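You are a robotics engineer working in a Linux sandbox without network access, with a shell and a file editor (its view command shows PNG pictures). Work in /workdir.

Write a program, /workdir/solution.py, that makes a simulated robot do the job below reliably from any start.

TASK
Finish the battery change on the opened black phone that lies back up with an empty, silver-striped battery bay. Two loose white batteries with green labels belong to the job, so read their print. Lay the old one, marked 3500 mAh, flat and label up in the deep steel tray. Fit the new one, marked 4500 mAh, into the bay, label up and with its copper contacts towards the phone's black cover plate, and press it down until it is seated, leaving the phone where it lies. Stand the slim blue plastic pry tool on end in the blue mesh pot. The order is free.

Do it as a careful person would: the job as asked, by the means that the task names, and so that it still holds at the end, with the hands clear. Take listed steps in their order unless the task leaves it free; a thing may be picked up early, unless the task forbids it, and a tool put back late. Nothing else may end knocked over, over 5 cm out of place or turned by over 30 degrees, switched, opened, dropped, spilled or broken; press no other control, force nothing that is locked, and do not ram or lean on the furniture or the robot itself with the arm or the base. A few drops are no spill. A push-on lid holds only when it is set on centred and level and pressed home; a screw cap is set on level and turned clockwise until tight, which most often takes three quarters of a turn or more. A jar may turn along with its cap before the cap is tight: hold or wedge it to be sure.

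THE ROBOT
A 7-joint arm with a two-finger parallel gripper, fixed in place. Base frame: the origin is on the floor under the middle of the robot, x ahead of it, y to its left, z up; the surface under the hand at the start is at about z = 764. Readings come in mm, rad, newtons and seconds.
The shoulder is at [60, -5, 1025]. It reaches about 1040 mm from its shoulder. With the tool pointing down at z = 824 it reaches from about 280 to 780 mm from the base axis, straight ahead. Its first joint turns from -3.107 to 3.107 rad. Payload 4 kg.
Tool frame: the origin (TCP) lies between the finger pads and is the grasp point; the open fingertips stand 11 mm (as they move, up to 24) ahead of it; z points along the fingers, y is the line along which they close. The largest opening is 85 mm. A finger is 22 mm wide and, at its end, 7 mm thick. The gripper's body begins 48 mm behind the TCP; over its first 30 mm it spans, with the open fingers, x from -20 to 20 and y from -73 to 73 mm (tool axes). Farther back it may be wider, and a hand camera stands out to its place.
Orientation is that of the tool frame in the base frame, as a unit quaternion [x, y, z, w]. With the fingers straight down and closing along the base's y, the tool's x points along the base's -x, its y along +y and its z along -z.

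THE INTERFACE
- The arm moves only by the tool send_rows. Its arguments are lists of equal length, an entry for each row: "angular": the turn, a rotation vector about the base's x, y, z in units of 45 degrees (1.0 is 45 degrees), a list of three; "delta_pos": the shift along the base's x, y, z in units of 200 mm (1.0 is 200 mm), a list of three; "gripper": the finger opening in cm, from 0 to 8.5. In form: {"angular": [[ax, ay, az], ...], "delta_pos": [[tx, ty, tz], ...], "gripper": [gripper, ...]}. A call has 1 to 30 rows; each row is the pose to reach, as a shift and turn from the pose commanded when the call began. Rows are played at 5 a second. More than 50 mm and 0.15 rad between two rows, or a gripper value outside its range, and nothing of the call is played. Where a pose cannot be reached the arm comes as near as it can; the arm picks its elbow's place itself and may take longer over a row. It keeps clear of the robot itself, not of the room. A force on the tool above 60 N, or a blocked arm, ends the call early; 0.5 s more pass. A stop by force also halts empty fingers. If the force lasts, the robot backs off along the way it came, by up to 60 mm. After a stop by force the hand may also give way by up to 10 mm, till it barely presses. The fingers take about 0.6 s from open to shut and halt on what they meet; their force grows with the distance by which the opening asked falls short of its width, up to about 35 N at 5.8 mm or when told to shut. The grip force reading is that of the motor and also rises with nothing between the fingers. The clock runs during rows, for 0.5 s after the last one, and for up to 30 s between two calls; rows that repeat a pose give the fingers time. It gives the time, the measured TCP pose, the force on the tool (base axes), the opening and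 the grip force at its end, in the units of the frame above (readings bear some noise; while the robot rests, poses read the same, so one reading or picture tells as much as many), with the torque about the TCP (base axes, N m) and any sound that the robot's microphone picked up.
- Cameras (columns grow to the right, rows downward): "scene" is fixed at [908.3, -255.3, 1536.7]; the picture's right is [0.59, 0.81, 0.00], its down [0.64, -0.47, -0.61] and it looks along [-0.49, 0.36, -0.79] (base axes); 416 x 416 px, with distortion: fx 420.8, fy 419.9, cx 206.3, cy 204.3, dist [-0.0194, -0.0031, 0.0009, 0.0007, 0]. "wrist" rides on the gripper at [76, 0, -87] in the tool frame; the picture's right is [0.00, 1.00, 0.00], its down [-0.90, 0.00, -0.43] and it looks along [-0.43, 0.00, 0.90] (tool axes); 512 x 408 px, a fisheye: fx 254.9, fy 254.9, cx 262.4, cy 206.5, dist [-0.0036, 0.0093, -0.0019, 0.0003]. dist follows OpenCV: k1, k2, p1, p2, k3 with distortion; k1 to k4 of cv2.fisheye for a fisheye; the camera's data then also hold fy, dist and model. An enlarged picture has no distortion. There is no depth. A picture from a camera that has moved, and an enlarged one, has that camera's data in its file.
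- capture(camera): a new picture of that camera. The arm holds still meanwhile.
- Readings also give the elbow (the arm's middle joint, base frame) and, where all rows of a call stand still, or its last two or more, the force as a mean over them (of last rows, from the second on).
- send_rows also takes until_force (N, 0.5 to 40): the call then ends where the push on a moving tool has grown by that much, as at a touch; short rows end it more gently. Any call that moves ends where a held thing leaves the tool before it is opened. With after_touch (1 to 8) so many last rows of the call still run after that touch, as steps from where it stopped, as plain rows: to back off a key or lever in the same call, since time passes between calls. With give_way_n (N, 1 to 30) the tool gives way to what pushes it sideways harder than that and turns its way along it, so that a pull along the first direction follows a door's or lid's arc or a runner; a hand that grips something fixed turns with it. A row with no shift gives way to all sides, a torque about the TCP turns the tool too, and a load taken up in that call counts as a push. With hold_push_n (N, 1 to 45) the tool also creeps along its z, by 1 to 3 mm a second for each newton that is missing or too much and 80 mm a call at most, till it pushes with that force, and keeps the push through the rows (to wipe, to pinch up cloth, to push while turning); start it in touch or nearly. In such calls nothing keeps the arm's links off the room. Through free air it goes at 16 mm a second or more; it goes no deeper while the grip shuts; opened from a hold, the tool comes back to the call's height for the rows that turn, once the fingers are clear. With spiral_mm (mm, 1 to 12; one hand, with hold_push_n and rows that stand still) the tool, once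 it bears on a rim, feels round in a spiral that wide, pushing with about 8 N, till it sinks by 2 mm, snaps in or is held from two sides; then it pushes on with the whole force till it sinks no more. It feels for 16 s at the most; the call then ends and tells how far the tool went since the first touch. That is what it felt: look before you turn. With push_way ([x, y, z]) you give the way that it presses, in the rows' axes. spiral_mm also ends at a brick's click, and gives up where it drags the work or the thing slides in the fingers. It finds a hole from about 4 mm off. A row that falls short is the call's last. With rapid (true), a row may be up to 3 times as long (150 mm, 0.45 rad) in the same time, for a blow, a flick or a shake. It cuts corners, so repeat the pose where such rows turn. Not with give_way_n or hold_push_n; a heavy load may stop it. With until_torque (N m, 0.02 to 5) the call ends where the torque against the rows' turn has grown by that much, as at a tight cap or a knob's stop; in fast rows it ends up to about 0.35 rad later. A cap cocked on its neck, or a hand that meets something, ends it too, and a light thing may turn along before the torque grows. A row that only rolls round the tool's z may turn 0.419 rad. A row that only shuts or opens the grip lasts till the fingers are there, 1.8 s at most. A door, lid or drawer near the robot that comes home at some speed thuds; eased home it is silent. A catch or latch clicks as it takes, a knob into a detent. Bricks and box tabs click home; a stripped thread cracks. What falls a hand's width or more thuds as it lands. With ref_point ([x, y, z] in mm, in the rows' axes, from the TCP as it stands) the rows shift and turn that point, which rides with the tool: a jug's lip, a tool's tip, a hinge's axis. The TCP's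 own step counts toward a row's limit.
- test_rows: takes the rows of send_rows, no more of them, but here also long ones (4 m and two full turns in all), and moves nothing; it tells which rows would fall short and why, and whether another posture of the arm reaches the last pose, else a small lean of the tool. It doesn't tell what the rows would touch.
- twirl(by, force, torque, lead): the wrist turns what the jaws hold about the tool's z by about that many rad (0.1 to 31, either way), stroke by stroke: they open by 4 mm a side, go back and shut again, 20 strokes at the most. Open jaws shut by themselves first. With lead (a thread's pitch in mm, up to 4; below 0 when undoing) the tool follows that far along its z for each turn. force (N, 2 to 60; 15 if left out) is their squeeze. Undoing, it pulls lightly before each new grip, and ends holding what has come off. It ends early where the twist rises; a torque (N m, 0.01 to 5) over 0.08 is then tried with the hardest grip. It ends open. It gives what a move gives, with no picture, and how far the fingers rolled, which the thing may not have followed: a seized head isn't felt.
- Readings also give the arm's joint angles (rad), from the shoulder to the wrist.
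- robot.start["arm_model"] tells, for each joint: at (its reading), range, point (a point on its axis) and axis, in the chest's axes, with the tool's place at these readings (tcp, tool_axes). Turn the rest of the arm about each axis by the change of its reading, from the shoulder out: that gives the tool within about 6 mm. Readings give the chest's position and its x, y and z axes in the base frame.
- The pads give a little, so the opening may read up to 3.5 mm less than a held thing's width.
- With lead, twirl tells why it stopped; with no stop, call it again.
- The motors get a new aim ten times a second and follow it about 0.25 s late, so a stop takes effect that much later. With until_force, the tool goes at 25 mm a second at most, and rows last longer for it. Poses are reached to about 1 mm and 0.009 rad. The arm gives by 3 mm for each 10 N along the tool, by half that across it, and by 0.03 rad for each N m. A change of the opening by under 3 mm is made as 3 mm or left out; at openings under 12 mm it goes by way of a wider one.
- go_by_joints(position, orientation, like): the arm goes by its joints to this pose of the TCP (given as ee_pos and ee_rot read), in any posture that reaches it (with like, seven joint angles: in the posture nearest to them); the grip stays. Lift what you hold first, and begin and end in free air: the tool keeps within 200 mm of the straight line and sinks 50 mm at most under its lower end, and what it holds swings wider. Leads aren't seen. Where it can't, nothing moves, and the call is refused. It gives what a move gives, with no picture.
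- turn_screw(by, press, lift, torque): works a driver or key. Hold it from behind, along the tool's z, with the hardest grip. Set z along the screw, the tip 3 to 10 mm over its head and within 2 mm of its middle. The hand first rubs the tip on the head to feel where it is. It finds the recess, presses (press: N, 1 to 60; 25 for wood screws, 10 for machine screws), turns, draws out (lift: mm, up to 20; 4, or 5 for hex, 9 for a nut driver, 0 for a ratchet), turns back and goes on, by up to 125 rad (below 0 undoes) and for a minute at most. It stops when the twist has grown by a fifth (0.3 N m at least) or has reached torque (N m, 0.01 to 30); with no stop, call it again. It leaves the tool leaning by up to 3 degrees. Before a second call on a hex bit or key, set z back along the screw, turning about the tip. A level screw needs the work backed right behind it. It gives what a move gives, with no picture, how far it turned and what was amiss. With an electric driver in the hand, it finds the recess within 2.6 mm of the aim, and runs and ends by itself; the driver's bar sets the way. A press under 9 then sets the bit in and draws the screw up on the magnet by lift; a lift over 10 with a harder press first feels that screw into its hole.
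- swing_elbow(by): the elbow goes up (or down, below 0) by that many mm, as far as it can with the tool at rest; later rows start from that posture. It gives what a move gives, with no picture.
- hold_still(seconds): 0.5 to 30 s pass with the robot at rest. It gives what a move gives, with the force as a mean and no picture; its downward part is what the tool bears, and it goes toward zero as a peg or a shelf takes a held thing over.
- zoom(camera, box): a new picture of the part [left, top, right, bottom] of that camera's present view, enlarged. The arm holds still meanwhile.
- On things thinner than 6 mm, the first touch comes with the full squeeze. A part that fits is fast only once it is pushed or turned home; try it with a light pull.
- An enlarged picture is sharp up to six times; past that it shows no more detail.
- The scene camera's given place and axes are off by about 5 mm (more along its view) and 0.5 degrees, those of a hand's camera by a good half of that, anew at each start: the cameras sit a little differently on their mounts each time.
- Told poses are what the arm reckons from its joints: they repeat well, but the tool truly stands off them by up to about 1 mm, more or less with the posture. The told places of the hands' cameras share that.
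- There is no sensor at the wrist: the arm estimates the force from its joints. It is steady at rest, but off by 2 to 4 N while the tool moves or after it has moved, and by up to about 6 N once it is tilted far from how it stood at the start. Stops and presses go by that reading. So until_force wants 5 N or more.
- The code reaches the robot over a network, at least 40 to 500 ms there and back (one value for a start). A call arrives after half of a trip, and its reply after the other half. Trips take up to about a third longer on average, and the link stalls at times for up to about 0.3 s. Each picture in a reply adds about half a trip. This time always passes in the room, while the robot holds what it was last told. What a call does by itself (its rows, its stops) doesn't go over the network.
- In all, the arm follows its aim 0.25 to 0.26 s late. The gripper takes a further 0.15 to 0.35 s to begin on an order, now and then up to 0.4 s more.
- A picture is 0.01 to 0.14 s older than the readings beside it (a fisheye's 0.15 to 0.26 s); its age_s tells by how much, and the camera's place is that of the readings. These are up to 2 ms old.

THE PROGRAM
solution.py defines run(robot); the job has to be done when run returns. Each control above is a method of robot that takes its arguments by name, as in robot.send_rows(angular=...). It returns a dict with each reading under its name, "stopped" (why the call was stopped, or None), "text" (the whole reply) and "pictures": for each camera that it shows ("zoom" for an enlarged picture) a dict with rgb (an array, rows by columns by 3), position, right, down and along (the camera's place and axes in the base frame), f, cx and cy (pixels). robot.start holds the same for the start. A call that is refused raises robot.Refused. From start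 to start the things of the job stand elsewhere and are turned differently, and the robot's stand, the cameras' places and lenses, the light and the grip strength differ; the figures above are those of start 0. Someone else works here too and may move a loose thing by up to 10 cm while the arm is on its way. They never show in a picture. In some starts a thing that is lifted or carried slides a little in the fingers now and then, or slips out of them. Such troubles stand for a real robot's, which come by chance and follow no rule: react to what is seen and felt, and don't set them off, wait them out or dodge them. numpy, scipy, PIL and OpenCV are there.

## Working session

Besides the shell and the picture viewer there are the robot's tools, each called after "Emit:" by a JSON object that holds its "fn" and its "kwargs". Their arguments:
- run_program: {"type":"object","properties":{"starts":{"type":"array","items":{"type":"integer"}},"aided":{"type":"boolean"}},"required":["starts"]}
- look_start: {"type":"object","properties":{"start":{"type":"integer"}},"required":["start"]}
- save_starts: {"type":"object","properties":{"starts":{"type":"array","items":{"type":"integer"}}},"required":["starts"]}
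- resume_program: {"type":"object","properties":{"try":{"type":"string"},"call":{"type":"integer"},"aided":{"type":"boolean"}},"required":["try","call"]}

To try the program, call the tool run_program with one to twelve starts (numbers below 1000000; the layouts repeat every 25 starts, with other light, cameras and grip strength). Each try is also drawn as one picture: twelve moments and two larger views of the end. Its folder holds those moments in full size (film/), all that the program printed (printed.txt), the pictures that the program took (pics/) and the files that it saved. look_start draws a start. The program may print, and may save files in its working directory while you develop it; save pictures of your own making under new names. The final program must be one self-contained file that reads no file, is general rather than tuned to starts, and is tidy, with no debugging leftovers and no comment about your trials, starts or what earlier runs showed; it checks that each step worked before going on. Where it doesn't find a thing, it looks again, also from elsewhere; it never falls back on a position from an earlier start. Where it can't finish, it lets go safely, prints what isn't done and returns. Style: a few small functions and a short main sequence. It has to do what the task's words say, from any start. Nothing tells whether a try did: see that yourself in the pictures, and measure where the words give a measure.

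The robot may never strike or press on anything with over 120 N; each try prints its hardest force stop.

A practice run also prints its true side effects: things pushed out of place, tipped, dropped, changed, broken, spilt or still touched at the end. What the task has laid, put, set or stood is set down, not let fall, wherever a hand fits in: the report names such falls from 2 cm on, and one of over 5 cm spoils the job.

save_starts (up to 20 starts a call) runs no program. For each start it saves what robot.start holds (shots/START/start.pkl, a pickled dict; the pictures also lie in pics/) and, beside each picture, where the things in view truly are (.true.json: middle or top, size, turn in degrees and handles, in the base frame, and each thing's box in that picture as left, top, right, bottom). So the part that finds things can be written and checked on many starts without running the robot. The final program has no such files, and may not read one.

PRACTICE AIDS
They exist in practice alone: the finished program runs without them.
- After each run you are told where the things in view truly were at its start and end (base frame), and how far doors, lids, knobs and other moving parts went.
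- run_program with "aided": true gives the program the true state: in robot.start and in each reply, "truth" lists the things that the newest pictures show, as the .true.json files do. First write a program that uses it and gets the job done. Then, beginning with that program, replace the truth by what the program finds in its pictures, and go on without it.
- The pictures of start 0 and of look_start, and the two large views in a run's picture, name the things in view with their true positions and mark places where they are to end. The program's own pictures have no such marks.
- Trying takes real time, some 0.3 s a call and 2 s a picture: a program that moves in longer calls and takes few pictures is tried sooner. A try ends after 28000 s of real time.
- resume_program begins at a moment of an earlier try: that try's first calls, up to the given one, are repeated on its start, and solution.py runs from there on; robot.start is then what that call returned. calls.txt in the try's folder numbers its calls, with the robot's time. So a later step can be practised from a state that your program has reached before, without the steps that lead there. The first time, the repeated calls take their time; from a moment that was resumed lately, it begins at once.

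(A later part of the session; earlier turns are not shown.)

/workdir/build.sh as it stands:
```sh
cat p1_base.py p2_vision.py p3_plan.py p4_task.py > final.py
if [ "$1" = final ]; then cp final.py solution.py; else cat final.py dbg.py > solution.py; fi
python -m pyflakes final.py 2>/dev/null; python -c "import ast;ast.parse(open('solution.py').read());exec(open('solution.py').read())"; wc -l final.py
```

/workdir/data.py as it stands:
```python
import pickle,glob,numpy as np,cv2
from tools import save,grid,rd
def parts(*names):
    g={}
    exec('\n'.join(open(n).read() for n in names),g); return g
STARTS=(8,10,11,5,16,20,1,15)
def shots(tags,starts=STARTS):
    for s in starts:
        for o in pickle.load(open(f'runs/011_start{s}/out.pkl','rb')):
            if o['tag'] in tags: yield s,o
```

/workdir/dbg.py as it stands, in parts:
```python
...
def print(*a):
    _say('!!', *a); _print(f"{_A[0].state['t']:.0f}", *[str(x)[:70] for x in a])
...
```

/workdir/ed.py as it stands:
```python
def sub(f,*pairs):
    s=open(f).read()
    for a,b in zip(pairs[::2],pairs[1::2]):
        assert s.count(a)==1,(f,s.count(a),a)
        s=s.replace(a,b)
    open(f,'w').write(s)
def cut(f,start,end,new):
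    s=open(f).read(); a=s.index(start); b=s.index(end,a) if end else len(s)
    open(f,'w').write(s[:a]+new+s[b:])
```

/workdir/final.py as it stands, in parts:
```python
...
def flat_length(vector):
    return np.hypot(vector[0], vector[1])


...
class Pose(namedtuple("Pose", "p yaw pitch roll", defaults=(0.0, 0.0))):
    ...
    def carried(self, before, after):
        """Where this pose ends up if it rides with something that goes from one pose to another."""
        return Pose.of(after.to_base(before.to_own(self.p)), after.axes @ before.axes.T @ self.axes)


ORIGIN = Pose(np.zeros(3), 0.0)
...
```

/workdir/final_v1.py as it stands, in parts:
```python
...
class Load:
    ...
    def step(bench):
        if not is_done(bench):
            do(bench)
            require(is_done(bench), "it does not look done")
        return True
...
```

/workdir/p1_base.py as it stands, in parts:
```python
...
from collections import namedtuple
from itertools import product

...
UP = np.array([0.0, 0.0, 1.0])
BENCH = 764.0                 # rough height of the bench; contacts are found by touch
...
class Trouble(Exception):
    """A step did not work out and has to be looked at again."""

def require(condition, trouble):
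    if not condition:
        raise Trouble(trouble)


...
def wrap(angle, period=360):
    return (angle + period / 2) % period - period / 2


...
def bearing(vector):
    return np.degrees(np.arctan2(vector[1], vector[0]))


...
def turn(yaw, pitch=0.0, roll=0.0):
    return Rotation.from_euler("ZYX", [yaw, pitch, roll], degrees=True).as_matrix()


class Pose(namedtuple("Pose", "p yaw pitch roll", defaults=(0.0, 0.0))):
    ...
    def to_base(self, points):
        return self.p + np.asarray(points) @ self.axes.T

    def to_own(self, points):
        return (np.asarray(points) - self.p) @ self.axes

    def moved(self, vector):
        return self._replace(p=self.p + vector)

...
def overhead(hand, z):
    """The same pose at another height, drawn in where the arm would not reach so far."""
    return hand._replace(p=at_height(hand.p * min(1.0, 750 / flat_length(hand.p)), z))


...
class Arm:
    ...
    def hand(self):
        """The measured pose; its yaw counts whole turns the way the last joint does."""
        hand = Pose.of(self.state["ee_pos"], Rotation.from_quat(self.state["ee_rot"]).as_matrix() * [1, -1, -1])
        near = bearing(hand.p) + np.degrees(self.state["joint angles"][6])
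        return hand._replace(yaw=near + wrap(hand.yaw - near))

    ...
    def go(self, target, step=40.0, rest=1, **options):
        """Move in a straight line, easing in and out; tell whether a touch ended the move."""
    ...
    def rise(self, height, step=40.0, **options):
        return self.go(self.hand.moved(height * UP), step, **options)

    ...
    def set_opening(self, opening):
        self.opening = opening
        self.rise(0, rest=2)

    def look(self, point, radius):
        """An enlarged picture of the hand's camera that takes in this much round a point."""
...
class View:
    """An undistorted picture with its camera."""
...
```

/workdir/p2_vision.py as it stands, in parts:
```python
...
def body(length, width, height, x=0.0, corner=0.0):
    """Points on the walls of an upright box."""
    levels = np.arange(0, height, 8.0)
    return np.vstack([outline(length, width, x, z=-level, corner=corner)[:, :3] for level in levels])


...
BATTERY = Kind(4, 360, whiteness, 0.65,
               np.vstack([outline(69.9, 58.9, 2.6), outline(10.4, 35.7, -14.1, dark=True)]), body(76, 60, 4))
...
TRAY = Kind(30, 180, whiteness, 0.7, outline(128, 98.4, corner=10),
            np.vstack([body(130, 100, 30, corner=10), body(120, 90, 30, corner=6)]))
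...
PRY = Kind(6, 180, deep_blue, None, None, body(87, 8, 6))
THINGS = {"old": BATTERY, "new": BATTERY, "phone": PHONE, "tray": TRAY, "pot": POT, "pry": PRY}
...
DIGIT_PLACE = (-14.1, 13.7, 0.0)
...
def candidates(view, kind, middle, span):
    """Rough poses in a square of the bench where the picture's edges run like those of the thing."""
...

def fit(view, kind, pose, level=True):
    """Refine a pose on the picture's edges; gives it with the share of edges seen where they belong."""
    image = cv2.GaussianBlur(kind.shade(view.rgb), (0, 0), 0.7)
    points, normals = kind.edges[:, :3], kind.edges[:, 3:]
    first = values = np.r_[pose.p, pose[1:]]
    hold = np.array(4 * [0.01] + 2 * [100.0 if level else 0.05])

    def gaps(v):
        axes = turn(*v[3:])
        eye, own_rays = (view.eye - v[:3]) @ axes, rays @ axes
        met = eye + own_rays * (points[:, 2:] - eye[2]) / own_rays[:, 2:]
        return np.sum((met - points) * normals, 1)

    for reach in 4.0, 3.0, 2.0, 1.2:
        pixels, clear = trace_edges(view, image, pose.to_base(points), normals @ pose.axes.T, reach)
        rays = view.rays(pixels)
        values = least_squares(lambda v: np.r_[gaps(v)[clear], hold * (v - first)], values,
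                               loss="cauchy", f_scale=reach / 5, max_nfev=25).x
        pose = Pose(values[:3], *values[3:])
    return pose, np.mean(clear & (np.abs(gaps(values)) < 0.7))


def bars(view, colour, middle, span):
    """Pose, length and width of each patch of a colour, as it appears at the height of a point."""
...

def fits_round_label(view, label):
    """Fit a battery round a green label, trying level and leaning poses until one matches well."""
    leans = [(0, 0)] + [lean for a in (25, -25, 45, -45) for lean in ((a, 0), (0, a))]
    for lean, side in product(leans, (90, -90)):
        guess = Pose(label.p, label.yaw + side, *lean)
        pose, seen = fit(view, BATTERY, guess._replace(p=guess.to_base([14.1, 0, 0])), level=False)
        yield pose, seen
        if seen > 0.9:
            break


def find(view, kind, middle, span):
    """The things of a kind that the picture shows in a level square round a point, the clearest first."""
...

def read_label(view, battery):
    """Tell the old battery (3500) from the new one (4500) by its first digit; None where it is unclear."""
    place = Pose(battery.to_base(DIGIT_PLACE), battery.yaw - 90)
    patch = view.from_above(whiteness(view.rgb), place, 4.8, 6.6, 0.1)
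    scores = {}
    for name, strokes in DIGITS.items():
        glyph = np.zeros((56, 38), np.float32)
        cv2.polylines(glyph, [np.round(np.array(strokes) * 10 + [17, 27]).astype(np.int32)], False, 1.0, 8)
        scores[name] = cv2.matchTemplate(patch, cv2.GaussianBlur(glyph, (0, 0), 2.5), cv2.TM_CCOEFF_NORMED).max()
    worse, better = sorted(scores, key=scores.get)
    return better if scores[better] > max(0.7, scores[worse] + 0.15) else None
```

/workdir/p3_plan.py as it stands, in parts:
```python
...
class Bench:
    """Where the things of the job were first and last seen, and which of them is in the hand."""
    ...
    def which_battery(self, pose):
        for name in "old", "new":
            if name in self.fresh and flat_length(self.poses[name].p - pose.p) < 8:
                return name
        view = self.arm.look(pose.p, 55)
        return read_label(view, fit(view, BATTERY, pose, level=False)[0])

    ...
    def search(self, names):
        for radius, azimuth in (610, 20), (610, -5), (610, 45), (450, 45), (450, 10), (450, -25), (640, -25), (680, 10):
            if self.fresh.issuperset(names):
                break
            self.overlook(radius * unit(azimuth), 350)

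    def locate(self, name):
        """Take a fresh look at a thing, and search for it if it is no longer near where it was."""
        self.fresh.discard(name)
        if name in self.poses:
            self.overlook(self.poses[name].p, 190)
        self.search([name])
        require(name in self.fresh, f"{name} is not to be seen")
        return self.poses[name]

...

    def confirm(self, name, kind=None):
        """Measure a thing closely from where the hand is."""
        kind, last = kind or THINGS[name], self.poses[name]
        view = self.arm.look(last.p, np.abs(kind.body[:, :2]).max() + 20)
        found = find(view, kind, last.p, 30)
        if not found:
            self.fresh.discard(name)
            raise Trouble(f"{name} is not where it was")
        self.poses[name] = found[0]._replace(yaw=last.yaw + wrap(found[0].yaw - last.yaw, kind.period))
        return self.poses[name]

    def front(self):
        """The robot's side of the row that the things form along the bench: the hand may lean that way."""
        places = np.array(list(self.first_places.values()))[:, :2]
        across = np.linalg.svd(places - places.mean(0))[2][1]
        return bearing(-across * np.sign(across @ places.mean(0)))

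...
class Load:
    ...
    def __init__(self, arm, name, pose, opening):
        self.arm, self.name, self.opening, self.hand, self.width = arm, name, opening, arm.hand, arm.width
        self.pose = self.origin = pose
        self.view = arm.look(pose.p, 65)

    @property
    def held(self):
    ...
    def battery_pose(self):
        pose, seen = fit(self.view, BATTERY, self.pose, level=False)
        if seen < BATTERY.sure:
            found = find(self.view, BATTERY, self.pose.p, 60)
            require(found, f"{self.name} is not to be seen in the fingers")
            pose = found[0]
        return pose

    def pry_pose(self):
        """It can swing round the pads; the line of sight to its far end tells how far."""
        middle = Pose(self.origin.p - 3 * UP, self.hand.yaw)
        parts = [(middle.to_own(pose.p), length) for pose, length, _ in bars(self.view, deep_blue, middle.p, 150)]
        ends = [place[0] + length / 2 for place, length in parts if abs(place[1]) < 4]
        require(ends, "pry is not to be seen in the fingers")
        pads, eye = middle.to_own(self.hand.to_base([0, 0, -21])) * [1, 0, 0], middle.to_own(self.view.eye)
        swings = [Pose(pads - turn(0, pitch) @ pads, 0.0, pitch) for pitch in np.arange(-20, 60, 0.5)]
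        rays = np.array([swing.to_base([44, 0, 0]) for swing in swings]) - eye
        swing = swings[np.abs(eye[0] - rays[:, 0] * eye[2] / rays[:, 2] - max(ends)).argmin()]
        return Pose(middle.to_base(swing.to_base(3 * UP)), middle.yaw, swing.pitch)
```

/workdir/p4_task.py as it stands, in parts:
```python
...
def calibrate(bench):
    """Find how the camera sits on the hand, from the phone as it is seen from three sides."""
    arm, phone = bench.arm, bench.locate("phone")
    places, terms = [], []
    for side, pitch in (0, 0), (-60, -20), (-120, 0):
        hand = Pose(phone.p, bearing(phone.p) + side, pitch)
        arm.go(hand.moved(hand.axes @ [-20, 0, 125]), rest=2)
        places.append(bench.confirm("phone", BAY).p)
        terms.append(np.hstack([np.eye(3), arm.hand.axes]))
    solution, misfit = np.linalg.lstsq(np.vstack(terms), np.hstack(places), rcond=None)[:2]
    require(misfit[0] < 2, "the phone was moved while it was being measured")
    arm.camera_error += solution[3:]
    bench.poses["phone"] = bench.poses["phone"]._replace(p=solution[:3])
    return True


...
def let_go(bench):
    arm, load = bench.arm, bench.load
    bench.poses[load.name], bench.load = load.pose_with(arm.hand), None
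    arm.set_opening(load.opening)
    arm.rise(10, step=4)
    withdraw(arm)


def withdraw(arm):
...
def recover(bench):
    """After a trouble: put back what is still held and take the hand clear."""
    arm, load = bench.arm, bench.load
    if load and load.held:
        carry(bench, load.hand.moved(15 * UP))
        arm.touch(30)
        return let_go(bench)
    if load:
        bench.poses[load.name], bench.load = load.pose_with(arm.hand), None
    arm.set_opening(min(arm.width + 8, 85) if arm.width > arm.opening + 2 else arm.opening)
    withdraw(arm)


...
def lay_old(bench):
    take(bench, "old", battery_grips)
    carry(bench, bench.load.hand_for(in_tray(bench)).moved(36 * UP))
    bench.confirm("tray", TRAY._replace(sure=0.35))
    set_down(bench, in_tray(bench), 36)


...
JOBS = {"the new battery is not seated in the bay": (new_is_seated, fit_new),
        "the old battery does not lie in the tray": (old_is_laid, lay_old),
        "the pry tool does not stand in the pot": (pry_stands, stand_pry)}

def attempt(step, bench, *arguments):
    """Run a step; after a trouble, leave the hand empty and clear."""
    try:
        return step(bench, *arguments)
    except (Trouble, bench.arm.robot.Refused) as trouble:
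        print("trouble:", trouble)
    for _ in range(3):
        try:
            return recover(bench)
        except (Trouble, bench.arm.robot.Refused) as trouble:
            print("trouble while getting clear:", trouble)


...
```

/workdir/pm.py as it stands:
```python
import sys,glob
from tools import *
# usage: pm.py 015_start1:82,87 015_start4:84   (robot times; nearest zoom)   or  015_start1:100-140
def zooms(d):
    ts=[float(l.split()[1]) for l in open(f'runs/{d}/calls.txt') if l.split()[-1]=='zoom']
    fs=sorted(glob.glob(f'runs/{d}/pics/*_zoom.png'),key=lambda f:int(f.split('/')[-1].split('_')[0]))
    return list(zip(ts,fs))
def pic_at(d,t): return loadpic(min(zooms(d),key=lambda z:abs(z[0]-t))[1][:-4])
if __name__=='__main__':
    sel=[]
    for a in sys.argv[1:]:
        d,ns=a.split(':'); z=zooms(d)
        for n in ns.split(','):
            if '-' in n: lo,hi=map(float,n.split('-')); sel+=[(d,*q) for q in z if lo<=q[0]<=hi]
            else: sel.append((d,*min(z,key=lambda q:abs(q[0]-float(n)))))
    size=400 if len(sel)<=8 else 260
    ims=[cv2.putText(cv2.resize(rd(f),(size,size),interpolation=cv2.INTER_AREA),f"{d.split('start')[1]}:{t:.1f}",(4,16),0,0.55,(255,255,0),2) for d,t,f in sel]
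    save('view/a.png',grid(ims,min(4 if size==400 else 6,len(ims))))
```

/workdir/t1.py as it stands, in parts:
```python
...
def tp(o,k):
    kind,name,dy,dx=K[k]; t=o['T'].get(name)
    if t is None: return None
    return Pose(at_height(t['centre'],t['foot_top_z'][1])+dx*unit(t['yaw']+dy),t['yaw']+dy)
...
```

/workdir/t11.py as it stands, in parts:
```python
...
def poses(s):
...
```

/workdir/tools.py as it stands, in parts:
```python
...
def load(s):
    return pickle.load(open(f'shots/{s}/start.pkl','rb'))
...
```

```bash
cd /workdir && python - <<'EOF'
from ed import *
sub('p2_vision.py','def read_label(','''def find_again(view, kind, pose):
    """The thing's exact pose, if the picture shows it close to this one."""
    if kind is PRY:
        found = find(view, PRY, pose.p, 30)
    else:
        fits = [fit(view, kind, pose.moved([x, y, 0]), kind is not BATTERY) for x, y in product((0, 6, -6), repeat=2)]
        found = [fitted for fitted, seen in sorted(fits, key=lambda found: -found[1]) if seen >= kind.sure]
    for fitted in found:
        turned = wrap(fitted.yaw - pose.yaw, kind.period)
        if abs(turned) < 8 and np.linalg.norm(fitted.p - pose.p) < 16:
            return fitted._replace(yaw=pose.yaw + turned)
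    return None


def read_label(''')
cut('p3_plan.py','    def confirm(','    def front','''    def confirm(self, name, kind=None):
        """Measure a thing closely from where the hand is; with a load, by the edges ahead of the fingers."""
        kind, last = kind or THINGS[name], self.poses[name]
        if self.load:
            kind = kind._replace(edges=kind.edges[self.arm.hand.to_own(last.to_base(kind.edges[:, :3]))[:, 0] > 10])
        pose = find_again(self.arm.look(last.p, np.abs(kind.body[:, :2]).max() + 20), kind, last)
        if not pose:
            self.fresh.discard(name)
            raise Trouble(f"{name} is not where it was")
        self.poses[name] = pose
        return pose

''')
cut('p3_plan.py','    def pry_pose(',None,'''    def far_end(self):
        """How far along the pry tool's place on the bench its free end appears."""
        middle = Pose(self.origin.p - 3 * UP, self.hand.yaw)
        parts = [(middle.to_own(pose.p), length) for pose, length, _ in bars(self.view, deep_blue, middle.p, 150)]
        ends = [place[0] + length / 2 for place, length in parts if abs(place[1]) < 5]
        require(ends, "pry is not to be seen in the fingers")
        return max(ends)

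    def pry_pose(self):
        """It can swing round the pads; the line of sight to its free end tells how far."""
        middle = Pose(self.origin.p - 3 * UP, self.hand.yaw)
        pads, eye = middle.to_own(self.hand.to_base([0, 0, -21])) * [1, 0, 0], middle.to_own(self.view.eye)
        swings = [Pose(pads - turn(0, pitch) @ pads, 0.0, pitch) for pitch in np.arange(-20, 60, 0.5)]
        rays = np.array([swing.to_base([self.first_end, 0, 0]) for swing in swings]) - eye
        swing = swings[np.abs(eye[0] - rays[:, 0] * eye[2] / rays[:, 2] - self.far_end()).argmin()]
        return Pose(middle.to_base(swing.to_base(3 * UP)), middle.yaw, swing.pitch)
''')
sub('p3_plan.py','''        self.view = arm.look(pose.p, 65)
''','''        self.view = arm.look(pose.p, 65)
        self.first_end = self.far_end() if name == "pry" else None
''',
'''        require(name in self.fresh, f"{name} is not to be seen")
''','''        if name not in self.fresh:
            raise Missing(f"{name} is not to be seen")
''')
sub('p1_base.py','def require(','''class Missing(Trouble):
    """A thing was looked for all over the bench and not found."""


def require(''')
sub('p4_task.py','''    arm.set_opening(load.opening)
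    arm.rise(10, step=4)
''','''    arm.set_opening(load.opening)
    if load.width + 5 < arm.width < load.opening - 1:      # the fingers are caught between walls
        arm.set_opening(arm.width - 3.5)
    arm.rise(10, step=4)
''',
'bench.confirm("tray", TRAY._replace(sure=0.35))','bench.confirm("tray")',
'''    arm.set_opening(min(arm.width + 8, 85) if arm.width > arm.opening + 2 else arm.opening)
''','''    arm.set_opening(min(arm.width + 8, 85) if arm.opening == 0 else arm.opening)
''')
cut('p4_task.py','def attempt(',None,'''def attempt(bench, step, tries):
    """Run a step until it works; after each trouble, leave the hand empty and clear."""
    for _ in range(tries):
        try:
            step(bench)
            return True
        except Missing as trouble:
            print("trouble:", trouble)
            return False
        except (Trouble, bench.arm.robot.Refused) as trouble:
            print("trouble:", trouble)
            get_clear(bench)
    return False


def get_clear(bench):
    for _ in range(3):
        try:
            return recover(bench)
        except (Trouble, bench.arm.robot.Refused) as trouble:
            print("trouble while getting clear:", trouble)


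def work_on(is_done, do, bench):
    if not is_done(bench):
        do(bench)
        require(is_done(bench), "the step did not leave things as it should")


def run(robot):
    bench = Bench(Arm(robot))
    bench.arm.go(overhead(bench.arm.hand, BENCH + 350))
    bench.search(THINGS)
    attempt(bench, calibrate, 3)
    undone = list(JOBS)
    for _ in range(3):
        undone = [job for job in undone if not attempt(bench, partial(work_on, *JOBS[job]), 4)]
    print("\\n".join("not done: " + job for job in undone) or "all done")
''')
sub('p4_task.py','''_replace(p=solution[:3])
    return True
''','''_replace(p=solution[:3])
''')
sub('p1_base.py','from itertools','from functools import partial\nfrom itertools')
EOF
sh build.sh
cat > t15.py <<'EOF'
from pm import *
from data import parts
import time
globals().update(parts('p1_base.py','p2_vision.py'))
np.set_printoptions(suppress=True,precision=1)
def test(d,t,p,yaw):
    pic=pic_at(d,t); v=View(pic); P=Pose(np.array(p,float),yaw)
    x=-np.array(pic['down'])*[1,1,0]; x/=np.linalg.norm(x); hand=Pose(v.eye-76*x,bearing(x))
    k=TRAY._replace(edges=TRAY.edges[hand.to_own(P.to_base(TRAY.edges[:,:3]))[:,0]>10])
    fs=[fit(v,k,P.moved([x,y,0])) for x,y in product((0,6,-6),repeat=2)]
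    print(d,t,len(k.edges),find_again(v,k,P),np.round(sorted(f[1] for f in fs)[::-1],2).tolist())
for a in (('015_start1',178.6,(435,234,794),142),('015_start1',228,(435,234,794),142),('015_start4',138.5,(495,269,794),45),('015_start6',136.4,(456,274,794),-62),('015_start1',114.5,(580,297,755),135),('015_start4',131.5,(651,297,755),135),('015_start6',127,(615,333,755),135),('015_start1',49,(712,125,755),135)): test(*a)
EOF
python t15.py | sed 's/array//g; s/np.float64//g'; cat t1.py | head -40
```

```text
933 final.py
015_start1 178.6 55 Pose(p=([432.7, 228.8, 793.9]), yaw=(141.92298750443277), pitch=(-1.5412368105061558e-07), roll=(-5.6393309414647075e-06)) [0.98, 0.98, 0.87, 0.78, 0.42, 0.4, 0.4, 0.38, 0.2]
015_start1 228 56 Pose(p=([433. , 228.6, 793.9]), yaw=(141.90098639541063), pitch=(4.3648255411204287e-07), roll=(-5.3787487207616e-06)) [0.98, 0.98, 0.82, 0.41, 0.41, 0.41, 0.41, 0.3, 0.27]
015_start4 138.5 70 Pose(p=([494.9, 267.9, 790.5]), yaw=(45.014962825451846), pitch=(-6.358646360633571e-07), roll=(1.9529252389000557e-05)) [0.9, 0.9, 0.86, 0.8, 0.71, 0.53, 0.53, 0.49, 0.39]
015_start6 136.4 64 Pose(p=([457.7, 274.5, 797.7]), yaw=(-62.79923523854005), pitch=(-3.715847974542743e-06), roll=(-4.6614001727579956e-07)) [0.92, 0.91, 0.91, 0.91, 0.89, 0.89, 0.89, 0.83, 0.38]
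015_start1 114.5 62 None [0.23, 0.18, 0.15, 0.15, 0.08, 0.05, 0.03, 0.0, 0.0]
015_start4 131.5 68 None [0.41, 0.41, 0.38, 0.35, 0.25, 0.16, 0.15, 0.13, 0.12]
015_start6 127 62 None [0.19, 0.15, 0.1, 0.03, 0.03, 0.02, 0.0, 0.0, 0.0]
015_start1 49 48 None [0.12, 0.1, 0.1, 0.1, 0.08, 0.08, 0.08, 0.02, 0.0]
from data import *
import time,sys
g=parts('p1_base.py','p2_vision.py'); globals().update(g)
np.set_printoptions(suppress=True,precision=1)
K={'old':(BATTERY,'old 3500 mAh battery',90,0),'new':(BATTERY,'new 4500 mAh battery',90,0),'phone':(BAY,'smartphone',90,-18),'tray':(TRAY,'steel wash tray',0,0),'pot':(POT,'mesh tool pot',0,0),'pry':(PRY,'pry tool',90,0)}
def tp(o,k):
    kind,name,dy,dx=K[k]; t=o['T'].get(name)
    if t is None: return None
    return Pose(at_height(t['centre'],t['foot_top_z'][1])+dx*unit(t['yaw']+dy),t['yaw']+dy)
if __name__=='__main__':
  for k in K:
    print(k)
    for s,o in shots((k,)):
        kind=K[k][0]; v=View(o['pic']); T=tp(o,k); t0=time.time()
        res=[fit(v,kind,c) for c in candidates(v,kind,T.p[2],T.p,400,3)]
        print(s,' | '.join(f"{P.p-T.p} {wrap(P.yaw-T.yaw,kind.period):.1f} q{q:.2f}" for P,q in res),f'{time.time()-t0:.1f}s')
```

```bash
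cd /workdir && cat > t16.py <<'EOF'
from t1 import *
for s,o in shots(('survey','old')):
    v=View(o['pic']); t0=time.time()
    T=[tp(o,k) for k in ('old','new')]; T=[t for t in T if t is not None]
    mid=np.array([600,180,771.]) if o['tag']=='survey' else T[0].p
    labels=[(p,l,w) for p,l,w in bars(v,green,mid,770 if o['tag']=='survey' else 300) if 20<l<45 and w<16]
    best=[round(max(f[1] for f in fits_round_label(v,p)),2) for p,l,w in labels]
    f=find(v,BATTERY,mid,700 if o['tag']=='survey' else 230)
    pr=find(v,PRY,mid+2*UP,700)
    print(s,o['tag'],len(T),'labels',best,'found',[round(min(flat_length(p.p-t.p) for t in T)) for p in f] if T else len(f),'pry',len(pr),round(time.time()-t0,1))
EOF
python t16.py | sed 's/np.float64//g'
```

```text
8 survey 1 labels [(0.91)] found [216, 194] pry 1 2.1
8 survey 1 labels [(1.0), (1.0)] found [213, 5] pry 1 1.5
8 survey 1 labels [(1.0)] found [7, 43] pry 0 1.3
8 old 1 labels [(1.0)] found [1] pry 0 0.5
10 survey 2 labels [(1.0), (1.0)] found [7, 4, 124, 49] pry 1 1.5
10 survey 2 labels [(1.0), (1.0)] found [1, 4, 31] pry 1 1.4
10 survey 2 labels [(1.0), (1.0)] found [3, 5] pry 0 1.4
10 old 2 labels [(1.0)] found [3] pry 0 0.5
11 survey 2 labels [(1.0), (1.0)] found [2, 2, 117, 27] pry 1 1.4
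11 survey 2 labels [(1.0), (1.0)] found [2, 5] pry 1 1.5
11 survey 2 labels [(0.88)] found [5] pry 0 2.9
11 old 2 labels [(1.0)] found [1] pry 0 0.5
5 survey 2 labels [(0.84), (1.0)] found [5, 4, 134] pry 1 2.9
5 survey 2 labels [(1.0), (1.0)] found [3, 4] pry 1 1.5
5 survey 2 labels [(1.0)] found [2] pry 0 1.4
5 old 2 labels [(1.0)] found [3, 31] pry 0 0.5
16 survey 2 labels [(1.0), (1.0)] found [7, 8, 96] pry 1 1.4
16 survey 2 labels [(0.99), (1.0)] found [6, 6, 35, 35] pry 1 1.4
16 survey 2 labels [(1.0)] found [5] pry 0 1.3
16 old 2 labels [(1.0)] found [3, 31] pry 0 0.4
20 survey 1 labels [(0.98), (1.0)] found [217, 3] pry 1 1.4
20 survey 1 labels [(1.0), (1.0)] found [213, 1] pry 1 1.4
20 survey 1 labels [(0.9)] found [5] pry 0 2.5
20 old 1 labels [(1.0)] found [2] pry 0 0.5
1 survey 2 labels [(0.62), (1.0)] found [2] pry 1 2.8
1 survey 2 labels [(1.0), (1.0)] found [2, 3] pry 1 1.5
1 survey 2 labels [(1.0)] found [4, 32] pry 0 1.4
1 old 2 labels [(1.0)] found [4] pry 0 0.5
15 survey 2 labels [(0.98)] found [4, 125] pry 1 1.3
15 survey 2 labels [(1.0), (1.0)] found [1, 2, 135] pry 1 1.3
15 survey 2 labels [(1.0)] found [3] pry 0 1.4
15 old 2 labels [(1.0)] found [2] pry 0 0.5
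```

```bash
cd /workdir && python - <<'EOF'
from ed import *
cut('p2_vision.py','def fits_round_label(','def find_again','''def fit_round_label(view, label):
    """Fit a battery round a green label, trying level and leaning poses until one matches well."""
    fits, leans = [], [(0, 0)] + [lean for a in (25, -25, 45, -45) for lean in ((a, 0), (0, a))]
    for lean, side in product(leans, (90, -90)):
        guess = Pose(label.p, label.yaw + side, *lean)
        fits.append(fit(view, BATTERY, guess._replace(p=guess.to_base([14.1, 0, 0]))))
        if fits[-1].seen > 0.9:
            break
    return max(fits)


def find(view, kind, middle, span):
    """The things of a kind that the picture shows in a level square round a point, the clearest first."""
    if kind is PRY:
        found = bars(view, deep_blue, middle - 3 * UP, span + 90)
        return [pose.moved(3 * UP) for pose, length, width in found if 80 < length < 96 and 4 < width < 14]
    if kind is BATTERY:
        found = bars(view, green, middle, span + 70)
        fits = [fit_round_label(view, pose) for pose, length, width in found if 20 < length < 45 and width < 16]
    else:
        fits = [fit(view, kind, rough) for rough in candidates(view, kind, middle, span)]
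    return [pose for pose in clearest(fits, kind) if -20 < pose.p[2] - middle[2] < 40]


''')
sub('p2_vision.py','    return max(fits)\n','    return max(fits, key=lambda found: found.seen)\n',
'def fit(view, kind, pose, level=True):\n    """Refine a pose on the picture\'s edges; gives it with the share of edges seen where they belong."""',
'Fit = namedtuple("Fit", "pose seen")      # seen: the share of the edges that lie where they belong\n\n\ndef fit(view, kind, pose):\n    """Refine a pose on the picture\'s edges. Only a battery may lean."""',
'[100.0 if level else 0.05]','[0.05 if kind is BATTERY else 100.0]',
'    return pose, np.mean(clear & (np.abs(gaps(values)) < 0.7))\n','''    return Fit(pose, np.mean(clear & (np.abs(gaps(values)) < 0.7)))


def clearest(fits, kind):
    return [pose for pose, seen in sorted(fits, key=lambda found: -found.seen) if seen >= kind.sure]
''',
'''        fits = [fit(view, kind, pose.moved([x, y, 0]), kind is not BATTERY) for x, y in product((0, 6, -6), repeat=2)]
        found = [fitted for fitted, seen in sorted(fits, key=lambda found: -found[1]) if seen >= kind.sure]
''','''        found = clearest([fit(view, kind, pose.moved([x, y, 0])) for x, y in product((0, 6, -6), repeat=2)], kind)
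''')
sub('p3_plan.py','fit(view, BATTERY, pose, level=False)[0]','fit(view, BATTERY, pose).pose','fit(self.view, BATTERY, self.pose, level=False)','fit(self.view, BATTERY, self.pose)')
sub('p2_vision.py','place = Pose(battery.to_base(DIGIT_PLACE), battery.yaw - 90)','place = Pose(np.array(DIGIT_PLACE), -90).carried(ORIGIN, battery)')
EOF
sh build.sh
```

```text
936 final.py
```

Emit:
{"fn": "run_program", "kwargs": {"starts": [1,3,5,10]}}

```text
start 1: the program ran to its end; ended at 177 s after 111 calls; force stops 0; side effects: none; picture: runs/016_start1/film.png
truly, at the start (base frame, mm): old 3500 mAh battery middle [580.0, 297.0, 766.0], turned -45.0 degrees; inside of the steel wash tray top [435.0, 234.0, 767.0], turned 142.0 degrees; smartphone middle [626.0, 164.0, 770.0], turned 120.0 degrees; pry tool middle [652.0, 25.0, 770.0], turned -46.0 degrees; vacuum button middle [364.0, 391.0, 792.0], slid to -0.0 (shut 0.0, open 2.0); steel wash tray middle [435.0, 234.0, 779.0], turned 142.0 degrees; perforated silicone pad middle [386.0, 498.0, 863.0], turned -46.0 degrees; usb plug middle [432.0, 393.0, 767.0], turned -57.0 degrees; earbud case lid middle [464.0, 415.0, 779.0], turned to -0.0 degrees (shut 0.0, open 100.0); phone back cover middle [259.0, 374.0, 767.0], turned -45.0 degrees; earbud case middle [464.0, 415.0, 767.0], turned -45.0 degrees; jar lid middle [591.0, 470.0, 847.0], turned -45.0 degrees; spare parts box middle [628.0, 506.0, 1021.0], turned -44.0 degrees; spare parts box middle [636.0, 502.0, 970.0], turned -44.0 degrees; spare parts box middle [629.0, 509.0, 996.0], turned -45.0 degrees; screen separator middle [432.0, 538.0, 814.0], turned -45.0 degrees
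truly, at the end (base frame, mm): old 3500 mAh battery middle [434.0, 232.0, 770.0], turned -39.0 degrees; inside of the steel wash tray top [435.0, 234.0, 767.0], turned 142.0 degrees; smartphone middle [627.0, 164.0, 770.0], turned 120.0 degrees; pry tool middle [652.0, 25.0, 770.0], turned -46.0 degrees; blue tool pot top [693.0, -42.0, 767.0], turned -45.0 degrees; mesh tool pot middle [693.0, -42.0, 808.0], turned -45.0 degrees; small work mat top [622.0, 108.0, 767.0], turned -45.0 degrees; board shield middle [584.0, 140.0, 773.0], turned 120.0 degrees; new 4500 mAh battery middle [642.0, 173.0, 772.0], turned 120.0 degrees; display frame middle [845.0, -70.0, 767.0], turned -32.0 degrees; bent tweezers middle [834.0, 36.0, 765.0], turned -36.0 degrees; thick usb plug middle [835.0, -135.0, 774.0], turned 25.0 degrees; bent tweezer leg middle [841.0, 36.0, 765.0], turned to -0.0 degrees (shut 0.0, open 5.0); shallow bench drawer middle [548.0, 213.0, 707.0], slid to 0.0 (shut 0.0, open 270.0); crumpled tissue middle [881.0, 88.0, 773.0], its own corners [[843.0, 84.0, 764.0], [887.0, 56.0, 765.0], [921.0, 92.0, 772.0], [878.0, 123.0, 768.0]], 86% lying open; steel wash tray middle [435.0, 234.0, 779.0], turned 142.0 degrees
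truly, parts that move: vacuum button slides from 0 (shut) to 2 (open) mm: -0 at the start, -0 to -0 on the way, -0 at the end; earbud case lid turns from 0 (shut) to 100 (open) degrees: -0 at the start, -0 to -0 on the way, -0 at the end; shallow bench drawer slides from 0 (shut) to 270 (open) mm: 0 at the start, 0 to 0 on the way, 0 at the end; white phone power key slides from 0 (shut) to 0 (open) mm: -0 at the start, -0 to -0 on the way, -0 at the end; white phone charging port slides from 0 (shut) to 0 (open) mm: 0 at the start, 0 to 0 on the way, 0 at the end; bent tweezer leg turns from 0 (shut) to 5 (open) degrees: -0 at the start, -0 to -0 on the way, -0 at the end; heat button slides from 0 (shut) to 2 (open) mm: -0 at the start, -0 to -0 on the way, -0 at the end; ninety degree key slides from 0 (shut) to 2 (open) mm: -0 at the start, -0 to -0 on the way, -0 at the end
118 trouble: stopped in row 6: the held thing left the tool
174 all done

start 3: the program ran to its end; ended at 231 s after 115 calls; force stops 0; side effects: none; picture: runs/016_start3/film.png
truly, at the start (base frame, mm): old 3500 mAh battery middle [615.0, 262.0, 766.0], turned -45.0 degrees; inside of the steel wash tray top [460.0, 159.0, 767.0], turned -46.0 degrees; smartphone middle [629.0, 120.0, 770.0], turned -45.0 degrees; pry tool middle [637.0, 0.0, 770.0], turned -38.0 degrees; blue tool pot top [728.0, -77.0, 767.0], turned -45.0 degrees; mesh tool pot middle [728.0, -77.0, 808.0], turned -45.0 degrees; small work mat top [658.0, 73.0, 767.0], turned -45.0 degrees; steel wash tray middle [460.0, 159.0, 779.0], turned -46.0 degrees; new 4500 mAh battery middle [747.0, 90.0, 769.0], turned -45.0 degrees; board shield middle [664.0, 155.0, 773.0], turned -45.0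 degrees; thick usb plug middle [871.0, -170.0, 774.0], turned 25.0 degrees
truly, at the end (base frame, mm): old 3500 mAh battery middle [460.0, 159.0, 770.0], turned -45.0 degrees; inside of the steel wash tray top [460.0, 159.0, 767.0], turned -46.0 degrees; smartphone middle [629.0, 120.0, 770.0], turned -45.0 degrees; pry tool middle [637.0, 0.0, 770.0], turned -38.0 degrees; blue tool pot top [728.0, -77.0, 767.0], turned -45.0 degrees; mesh tool pot middle [728.0, -77.0, 808.0], turned -45.0 degrees; small work mat top [658.0, 73.0, 767.0], turned -45.0 degrees; new 4500 mAh battery middle [617.0, 108.0, 772.0], turned -45.0 degrees; board shield middle [664.0, 155.0, 773.0], turned -45.0 degrees; bent tweezers middle [870.0, 1.0, 765.0], turned -36.0 degrees; display frame middle [881.0, -105.0, 767.0], turned -32.0 degrees; bent tweezer leg middle [876.0, 1.0, 765.0], turned to -0.0 degrees (shut 0.0, open 5.0); thick usb plug middle [871.0, -170.0, 774.0], turned 25.0 degrees; steel wash tray middle [460.0, 159.0, 779.0], turned -46.0 degrees; shallow bench drawer middle [584.0, 178.0, 707.0], slid to 0.0 (shut 0.0, open 270.0); crumpled tissue middle [916.0, 53.0, 773.0], its own corners [[879.0, 49.0, 764.0], [923.0, 21.0, 765.0], [957.0, 57.0, 772.0], [913.0, 88.0, 768.0]], 86% lying open
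truly, parts that move: heat button slides from 0 (shut) to 2 (open) mm: -0 at the start, -0 to -0 on the way, -0 at the end; vacuum button slides from 0 (shut) to 2 (open) mm: -0 at the start, -0 to -0 on the way, -0 at the end; white phone charging port slides from 0 (shut) to 0 (open) mm: 0 at the start, 0 to 0 on the way, 0 at the end; shallow bench drawer slides from 0 (shut) to 270 (open) mm: 0 at the start, 0 to 0 on the way, 0 at the end; white phone power key slides from 0 (shut) to 0 (open) mm: -0 at the start, -0 to -0 on the way, -0 at the end; earbud case lid turns from 0 (shut) to 100 (open) degrees: -0 at the start, -0 to -0 on the way, -0 at the end; bent tweezer leg turns from 0 (shut) to 5 (open) degrees: -0 at the start, -0 to -0 on the way, -0 at the end
155 trouble: stopped in row 9: the held thing left the tool
229 all done

start 5: the program ran to its end; ended at 452 s after 258 calls; force stops 0; side effects: none; picture: runs/016_start5/film.png
truly, at the start (base frame, mm): old 3500 mAh battery middle [615.0, 262.0, 766.0], turned -45.0 degrees; inside of the steel wash tray top [468.0, 191.0, 767.0], turned 33.0 degrees; smartphone middle [629.0, 120.0, 770.0], turned -45.0 degrees; pry tool middle [713.0, 120.0, 770.0], turned -55.0 degrees; blue tool pot top [728.0, -77.0, 767.0], turned -45.0 degrees; small work mat top [658.0, 73.0, 767.0], turned -45.0 degrees; mesh tool pot middle [728.0, -77.0, 808.0], turned -45.0 degrees; board shield middle [664.0, 155.0, 773.0], turned -45.0 degrees; steel wash tray middle [468.0, 191.0, 779.0], turned 33.0 degrees; new 4500 mAh battery middle [747.0, 90.0, 769.0], turned -45.0 degrees; shallow bench drawer middle [584.0, 178.0, 707.0], slid to 0.0 (shut 0.0, open 270.0); bent tweezers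 middle [870.0, 1.0, 765.0], turned -36.0 degrees; bent tweezer leg middle [876.0, 1.0, 765.0], turned to -0.0 degrees (shut 0.0, open 5.0); display frame middle [881.0, -105.0, 767.0], turned -32.0 degrees; thick usb plug middle [871.0, -170.0, 774.0], turned 25.0 degrees; heat button middle [398.0, 358.0, 819.0], slid to -0.0 (shut 0.0, open 2.0)
truly, at the end (base frame, mm): old 3500 mAh battery middle [470.0, 191.0, 770.0], turned 33.0 degrees; inside of the steel wash tray top [469.0, 191.0, 767.0], turned 33.0 degrees; smartphone middle [633.0, 121.0, 770.0], turned -44.0 degrees; pry tool middle [716.0, 122.0, 770.0], turned -53.0 degrees; blue tool pot top [729.0, -78.0, 767.0], turned -45.0 degrees; white phone charging port middle [579.0, 64.0, 771.0], slid to 0.0 (shut 0.0, open 0.0); new 4500 mAh battery middle [620.0, 108.0, 772.0], turned -44.0 degrees; steel wash tray middle [469.0, 191.0, 779.0], turned 33.0 degrees; tiny screw middle [629.0, 161.0, 773.0], turned -44.0 degrees; small work mat top [663.0, 74.0, 767.0], turned -44.0 degrees; tiny screw middle [673.0, 119.0, 773.0], turned -44.0 degrees; white phone power key middle [674.0, 109.0, 771.0], slid to -0.0 (shut 0.0, open 0.0); board shield middle [667.0, 156.0, 773.0], turned -44.0 degrees; shallow bench drawer middle [584.0, 178.0, 707.0], slid to 0.0 (shut 0.0, open 270.0); mesh tool pot middle [729.0, -78.0, 808.0], turned -45.0 degrees; heat button middle [398.0, 358.0, 819.0], slid to -0.0 (shut 0.0, open 2.0)
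truly, parts that move: shallow bench drawer slides from 0 (shut) to 270 (open) mm: 0 at the start, 0 to 0 on the way, 0 at the end; bent tweezer leg turns from 0 (shut) to 5 (open) degrees: -0 at the start, -0 to -0 on the way, -0 at the end; heat button slides from 0 (shut) to 2 (open) mm: -0 at the start, -0 to -0 on the way, -0 at the end; vacuum button slides from 0 (shut) to 2 (open) mm: -0 at the start, -0 to -0 on the way, -0 at the end; sixty degree key slides from 0 (shut) to 2 (open) mm: -0 at the start, -0 to -0 on the way, -0 at the end; white phone charging port slides from 0 (shut) to 0 (open) mm: 0 at the start, 0 to 0 on the way, 0 at the end; white phone power key slides from 0 (shut) to 0 (open) mm: -0 at the start, -0 to -0 on the way, -0 at the end; earbud case lid turns from 0 (shut) to 100 (open) degrees: -0 at the start, -0 to -0 on the way, -0 at the end
55 trouble: there is no free place for new
64 trouble while getting clear: stopped in row 4: the held thing left the tool
95 trouble: there is no free place for new
140 trouble: stopped in row 6: the held thing left the tool
174 trouble: there is no free place for new
223 trouble: stopped in row 5: the held thing left the tool
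261 trouble: stopped in row 11: the held thing left the tool
451 all done

start 10: the program ran to its end; ended at 187 s after 90 calls; force stops 0; side effects: none; picture: runs/016_start10/film.png
truly, at the start (base frame, mm): old 3500 mAh battery middle [438.0, 297.0, 766.0], turned -45.0 degrees; inside of the steel wash tray top [283.0, 269.0, 767.0], turned 45.0 degrees; smartphone middle [452.0, 156.0, 770.0], turned -45.0 degrees; pry tool middle [495.0, 25.0, 770.0], turned 146.0 degrees; blue tool pot top [552.0, -42.0, 767.0], turned -45.0 degrees; spare parts box middle [557.0, 433.0, 1024.0], turned -44.0 degrees; spare parts box middle [560.0, 436.0, 997.0], turned -44.0 degrees; spare parts box middle [560.0, 436.0, 970.0], turned -45.0 degrees; spare parts box middle [624.0, 368.0, 1024.0], turned -45.0 degrees; spare parts box middle [627.0, 370.0, 997.0], turned -46.0 degrees; spare parts box middle [487.0, 506.0, 1021.0], turned -44.0 degrees; spare parts box middle [626.0, 371.0, 970.0], turned -45.0 degrees; spare parts box middle [495.0, 502.0, 970.0], turned -44.0 degrees; spare parts box middle [488.0, 509.0, 996.0], turned -45.0 degrees; jar lid middle [450.0, 470.0, 847.0], turned -45.0 degrees; spare parts box middle [695.0, 302.0, 970.0], turned -45.0 degrees
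truly, at the end (base frame, mm): old 3500 mAh battery middle [282.0, 269.0, 770.0], turned 46.0 degrees; inside of the steel wash tray top [283.0, 269.0, 767.0], turned 45.0 degrees; smartphone middle [472.0, 175.0, 770.0], turned -44.0 degrees; pry tool middle [495.0, 25.0, 770.0], turned 146.0 degrees; blue tool pot top [552.0, -42.0, 767.0], turned -45.0 degrees; mesh tool pot middle [552.0, -42.0, 808.0], turned -45.0 degrees; small work mat top [481.0, 108.0, 767.0], turned -45.0 degrees; new 4500 mAh battery middle [459.0, 162.0, 772.0], turned -45.0 degrees; board shield middle [506.0, 210.0, 773.0], turned -44.0 degrees; display frame middle [704.0, -70.0, 767.0], turned -32.0 degrees; bent tweezers middle [693.0, 37.0, 765.0], turned -36.0 degrees; thick usb plug middle [694.0, -134.0, 774.0], turned 25.0 degrees; bent tweezer leg middle [699.0, 36.0, 765.0], turned to -0.0 degrees (shut 0.0, open 5.0); shallow bench drawer middle [407.0, 213.0, 707.0], slid to 0.0 (shut 0.0, open 270.0); crumpled tissue middle [740.0, 89.0, 773.0], its own corners [[702.0, 84.0, 764.0], [746.0, 56.0, 765.0], [780.0, 93.0, 772.0], [736.0, 123.0, 768.0]], 86% lying open; rubber sheet middle [770.0, -113.0, 762.0], turned -45.0 degrees
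truly, parts that move: bent tweezer leg turns from 0 (shut) to 5 (open) degrees: -0 at the start, -0 to -0 on the way, -0 at the end; shallow bench drawer slides from 0 (shut) to 270 (open) mm: 0 at the start, 0 to 0 on the way, 0 at the end; earbud case lid turns from 0 (shut) to 100 (open) degrees: -0 at the start, -0 to -0 on the way, -0 at the end; white phone charging port slides from 0 (shut) to 0 (open) mm: 0 at the start, 0 to 0 on the way, 0 at the end; white phone power key slides from 0 (shut) to 0 (open) mm: -0 at the start, -0 to -0 on the way, -0 at the end; heat button slides from 0 (shut) to 2 (open) mm: -0 at the start, -0 to -0 on the way, -0 at the end; vacuum button slides from 0 (shut) to 2 (open) mm: -0 at the start, -0 to -0 on the way, -0 at the end
76 trouble: stopped in row 6: the held thing left the tool
109 trouble: the fingers missed new
184 all done
```

```bash
cd /workdir; cut -c1-160 runs/016_start10/log.txt | sed -n '5,42p'; python pm.py 016_start10:76-125,184 016_start1:174
```

```text
34 calibrate -> None [-1.7 -3.1 -4.2]
39 locate new -> [569.9 125.8 770.8] 45.5 -1.1 0.8 
39 new_is_in_bay -> False [  77.8 -104.2   -2. ] -0.0 -1.1 0.8
39 choose_grip new 3 -> [569.9 125.8 783.3] -134.5 0.0 0.0 open 68 
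50 confirm new -> [570.2 125.8 768.5] 45.5 0.0 0.1 
58 touch 15 [0. 0. 1.] -> True hand [571.3 125.7 783.1] -134.6 0.0 0.0 w 69.2 F [-0.8  1.9 -0.6] 
63 set_opening 0 -> None hand [572.1 125.8 785.9] -134.6 0.4 -0.1 w 60.1 F [-1.9  2.2  5.9] 
68 measure -> None in hand [  0.6   0.1 -17.8] -179.7 0.4 0.1 w 60.1
73 carry [489.2 192.  806.7] -134.8 0.4 0.1 -> None 
73 confirm phone -> [440.8 144.  772.1] 45.4 -0.0 -0.0 
!! trouble: stopped in row 6: the held thing left the tool
79 set_opening 58.0 -> None hand [440.9 144.2 806. ] -135.0 0.6 0.6 w 58.0 F [-1.3  0.9 -2.4] 
86 locate new -> [444.1 148.4 776.4] 45.2 -3.9 -0.0 
86 new_is_in_bay -> False [6.2 0.  1.4] -0.2 -3.9 -0.0
86 choose_grip new 3 -> None 
86 choose_grip new 1.5 -> [443.7 148.1 784. ] 135.2 0.0 -3.9 open 83 
97 confirm new -> [444.5 147.7 773.8] 45.3 -3.8 0.4 
105 touch 15 [-0. -0.  1.] -> True hand [443.8 147.  788.3] 135.4 -0.1 -3.8 w 83.2 F [0.5 1.3 1.8] 
109 set_opening 0 -> None hand [441.6 142.3 797.3] 134.9 -0.1 -3.6 w 0.0 F [-9.6 -7.1 24.5] snap
!! trouble: the fingers missed new
112 set_opening 8.0 -> None hand [441.3 142.4 798.3] 134.9 -0.1 -3.3 w 8.0 F [-0.1  1.  -0.9] snap
119 locate new -> [458.5 162.6 774.2] 45.7 -0.2 -0.1 
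119 new_is_in_bay -> True [ 1.5 -0.8 -4.7] -0.1 -0.2 -0.1
124 locate old -> [437.7 297.7 767.5] 45.5 -0.7 0.2 
124 choose_grip old 3 -> [437.7 297.7 780. ] 45.5 0.0 0.0 open 68 
132 confirm old -> [437.3 296.8 765.6] 45.5 -0.2 0.0 
138 touch 15 [0. 0. 1.] -> True hand [437.4 296.9 780.5] 45.5 -0.3 0.0 w 68.5 F [-1.3  0.1 -0.2] snap
142 set_opening 0 -> None hand [438.7 296.6 782.8] 45.3 -0.4 -0.0 w 60.1 F [-0.7 -1.   6.8] snap
148 measure -> None in hand [ -0.7   0.1 -17.5] 0.5 0.1 0.0 w 60.1
156 carry [287.4 263.8 823. ] 134.9 -0.1 -0.0 -> None 
156 confirm tray -> [282.5 269.  790.8] 46.5 0.0 -0.0 
159 carry [282.  269.6 822.3] 136.0 -0.1 -0.0 -> None 
159 measure -> None in hand [ -1.2   0.  -18.1] 0.4 0.5 0.1 w 60.1
166 touch 30 -> True hand [282.1 269.4 786.9] 136.1 -0.6 0.0 w 60.1 F [-0.5  1.8 -1.7] snap
168 set_opening 68.5 -> None hand [281.9 269.2 786.9] 136.1 -0.6 -0.1 w 69.2 F [-0.8  1.8 -1.7] snap
176 locate old -> [282.9 269.5 769.2] 136.6 1.9 -2.5 
184 locate pot -> [551.2 -41.3 849.9] 45.4 -0.0 0.0 
!! all done
```

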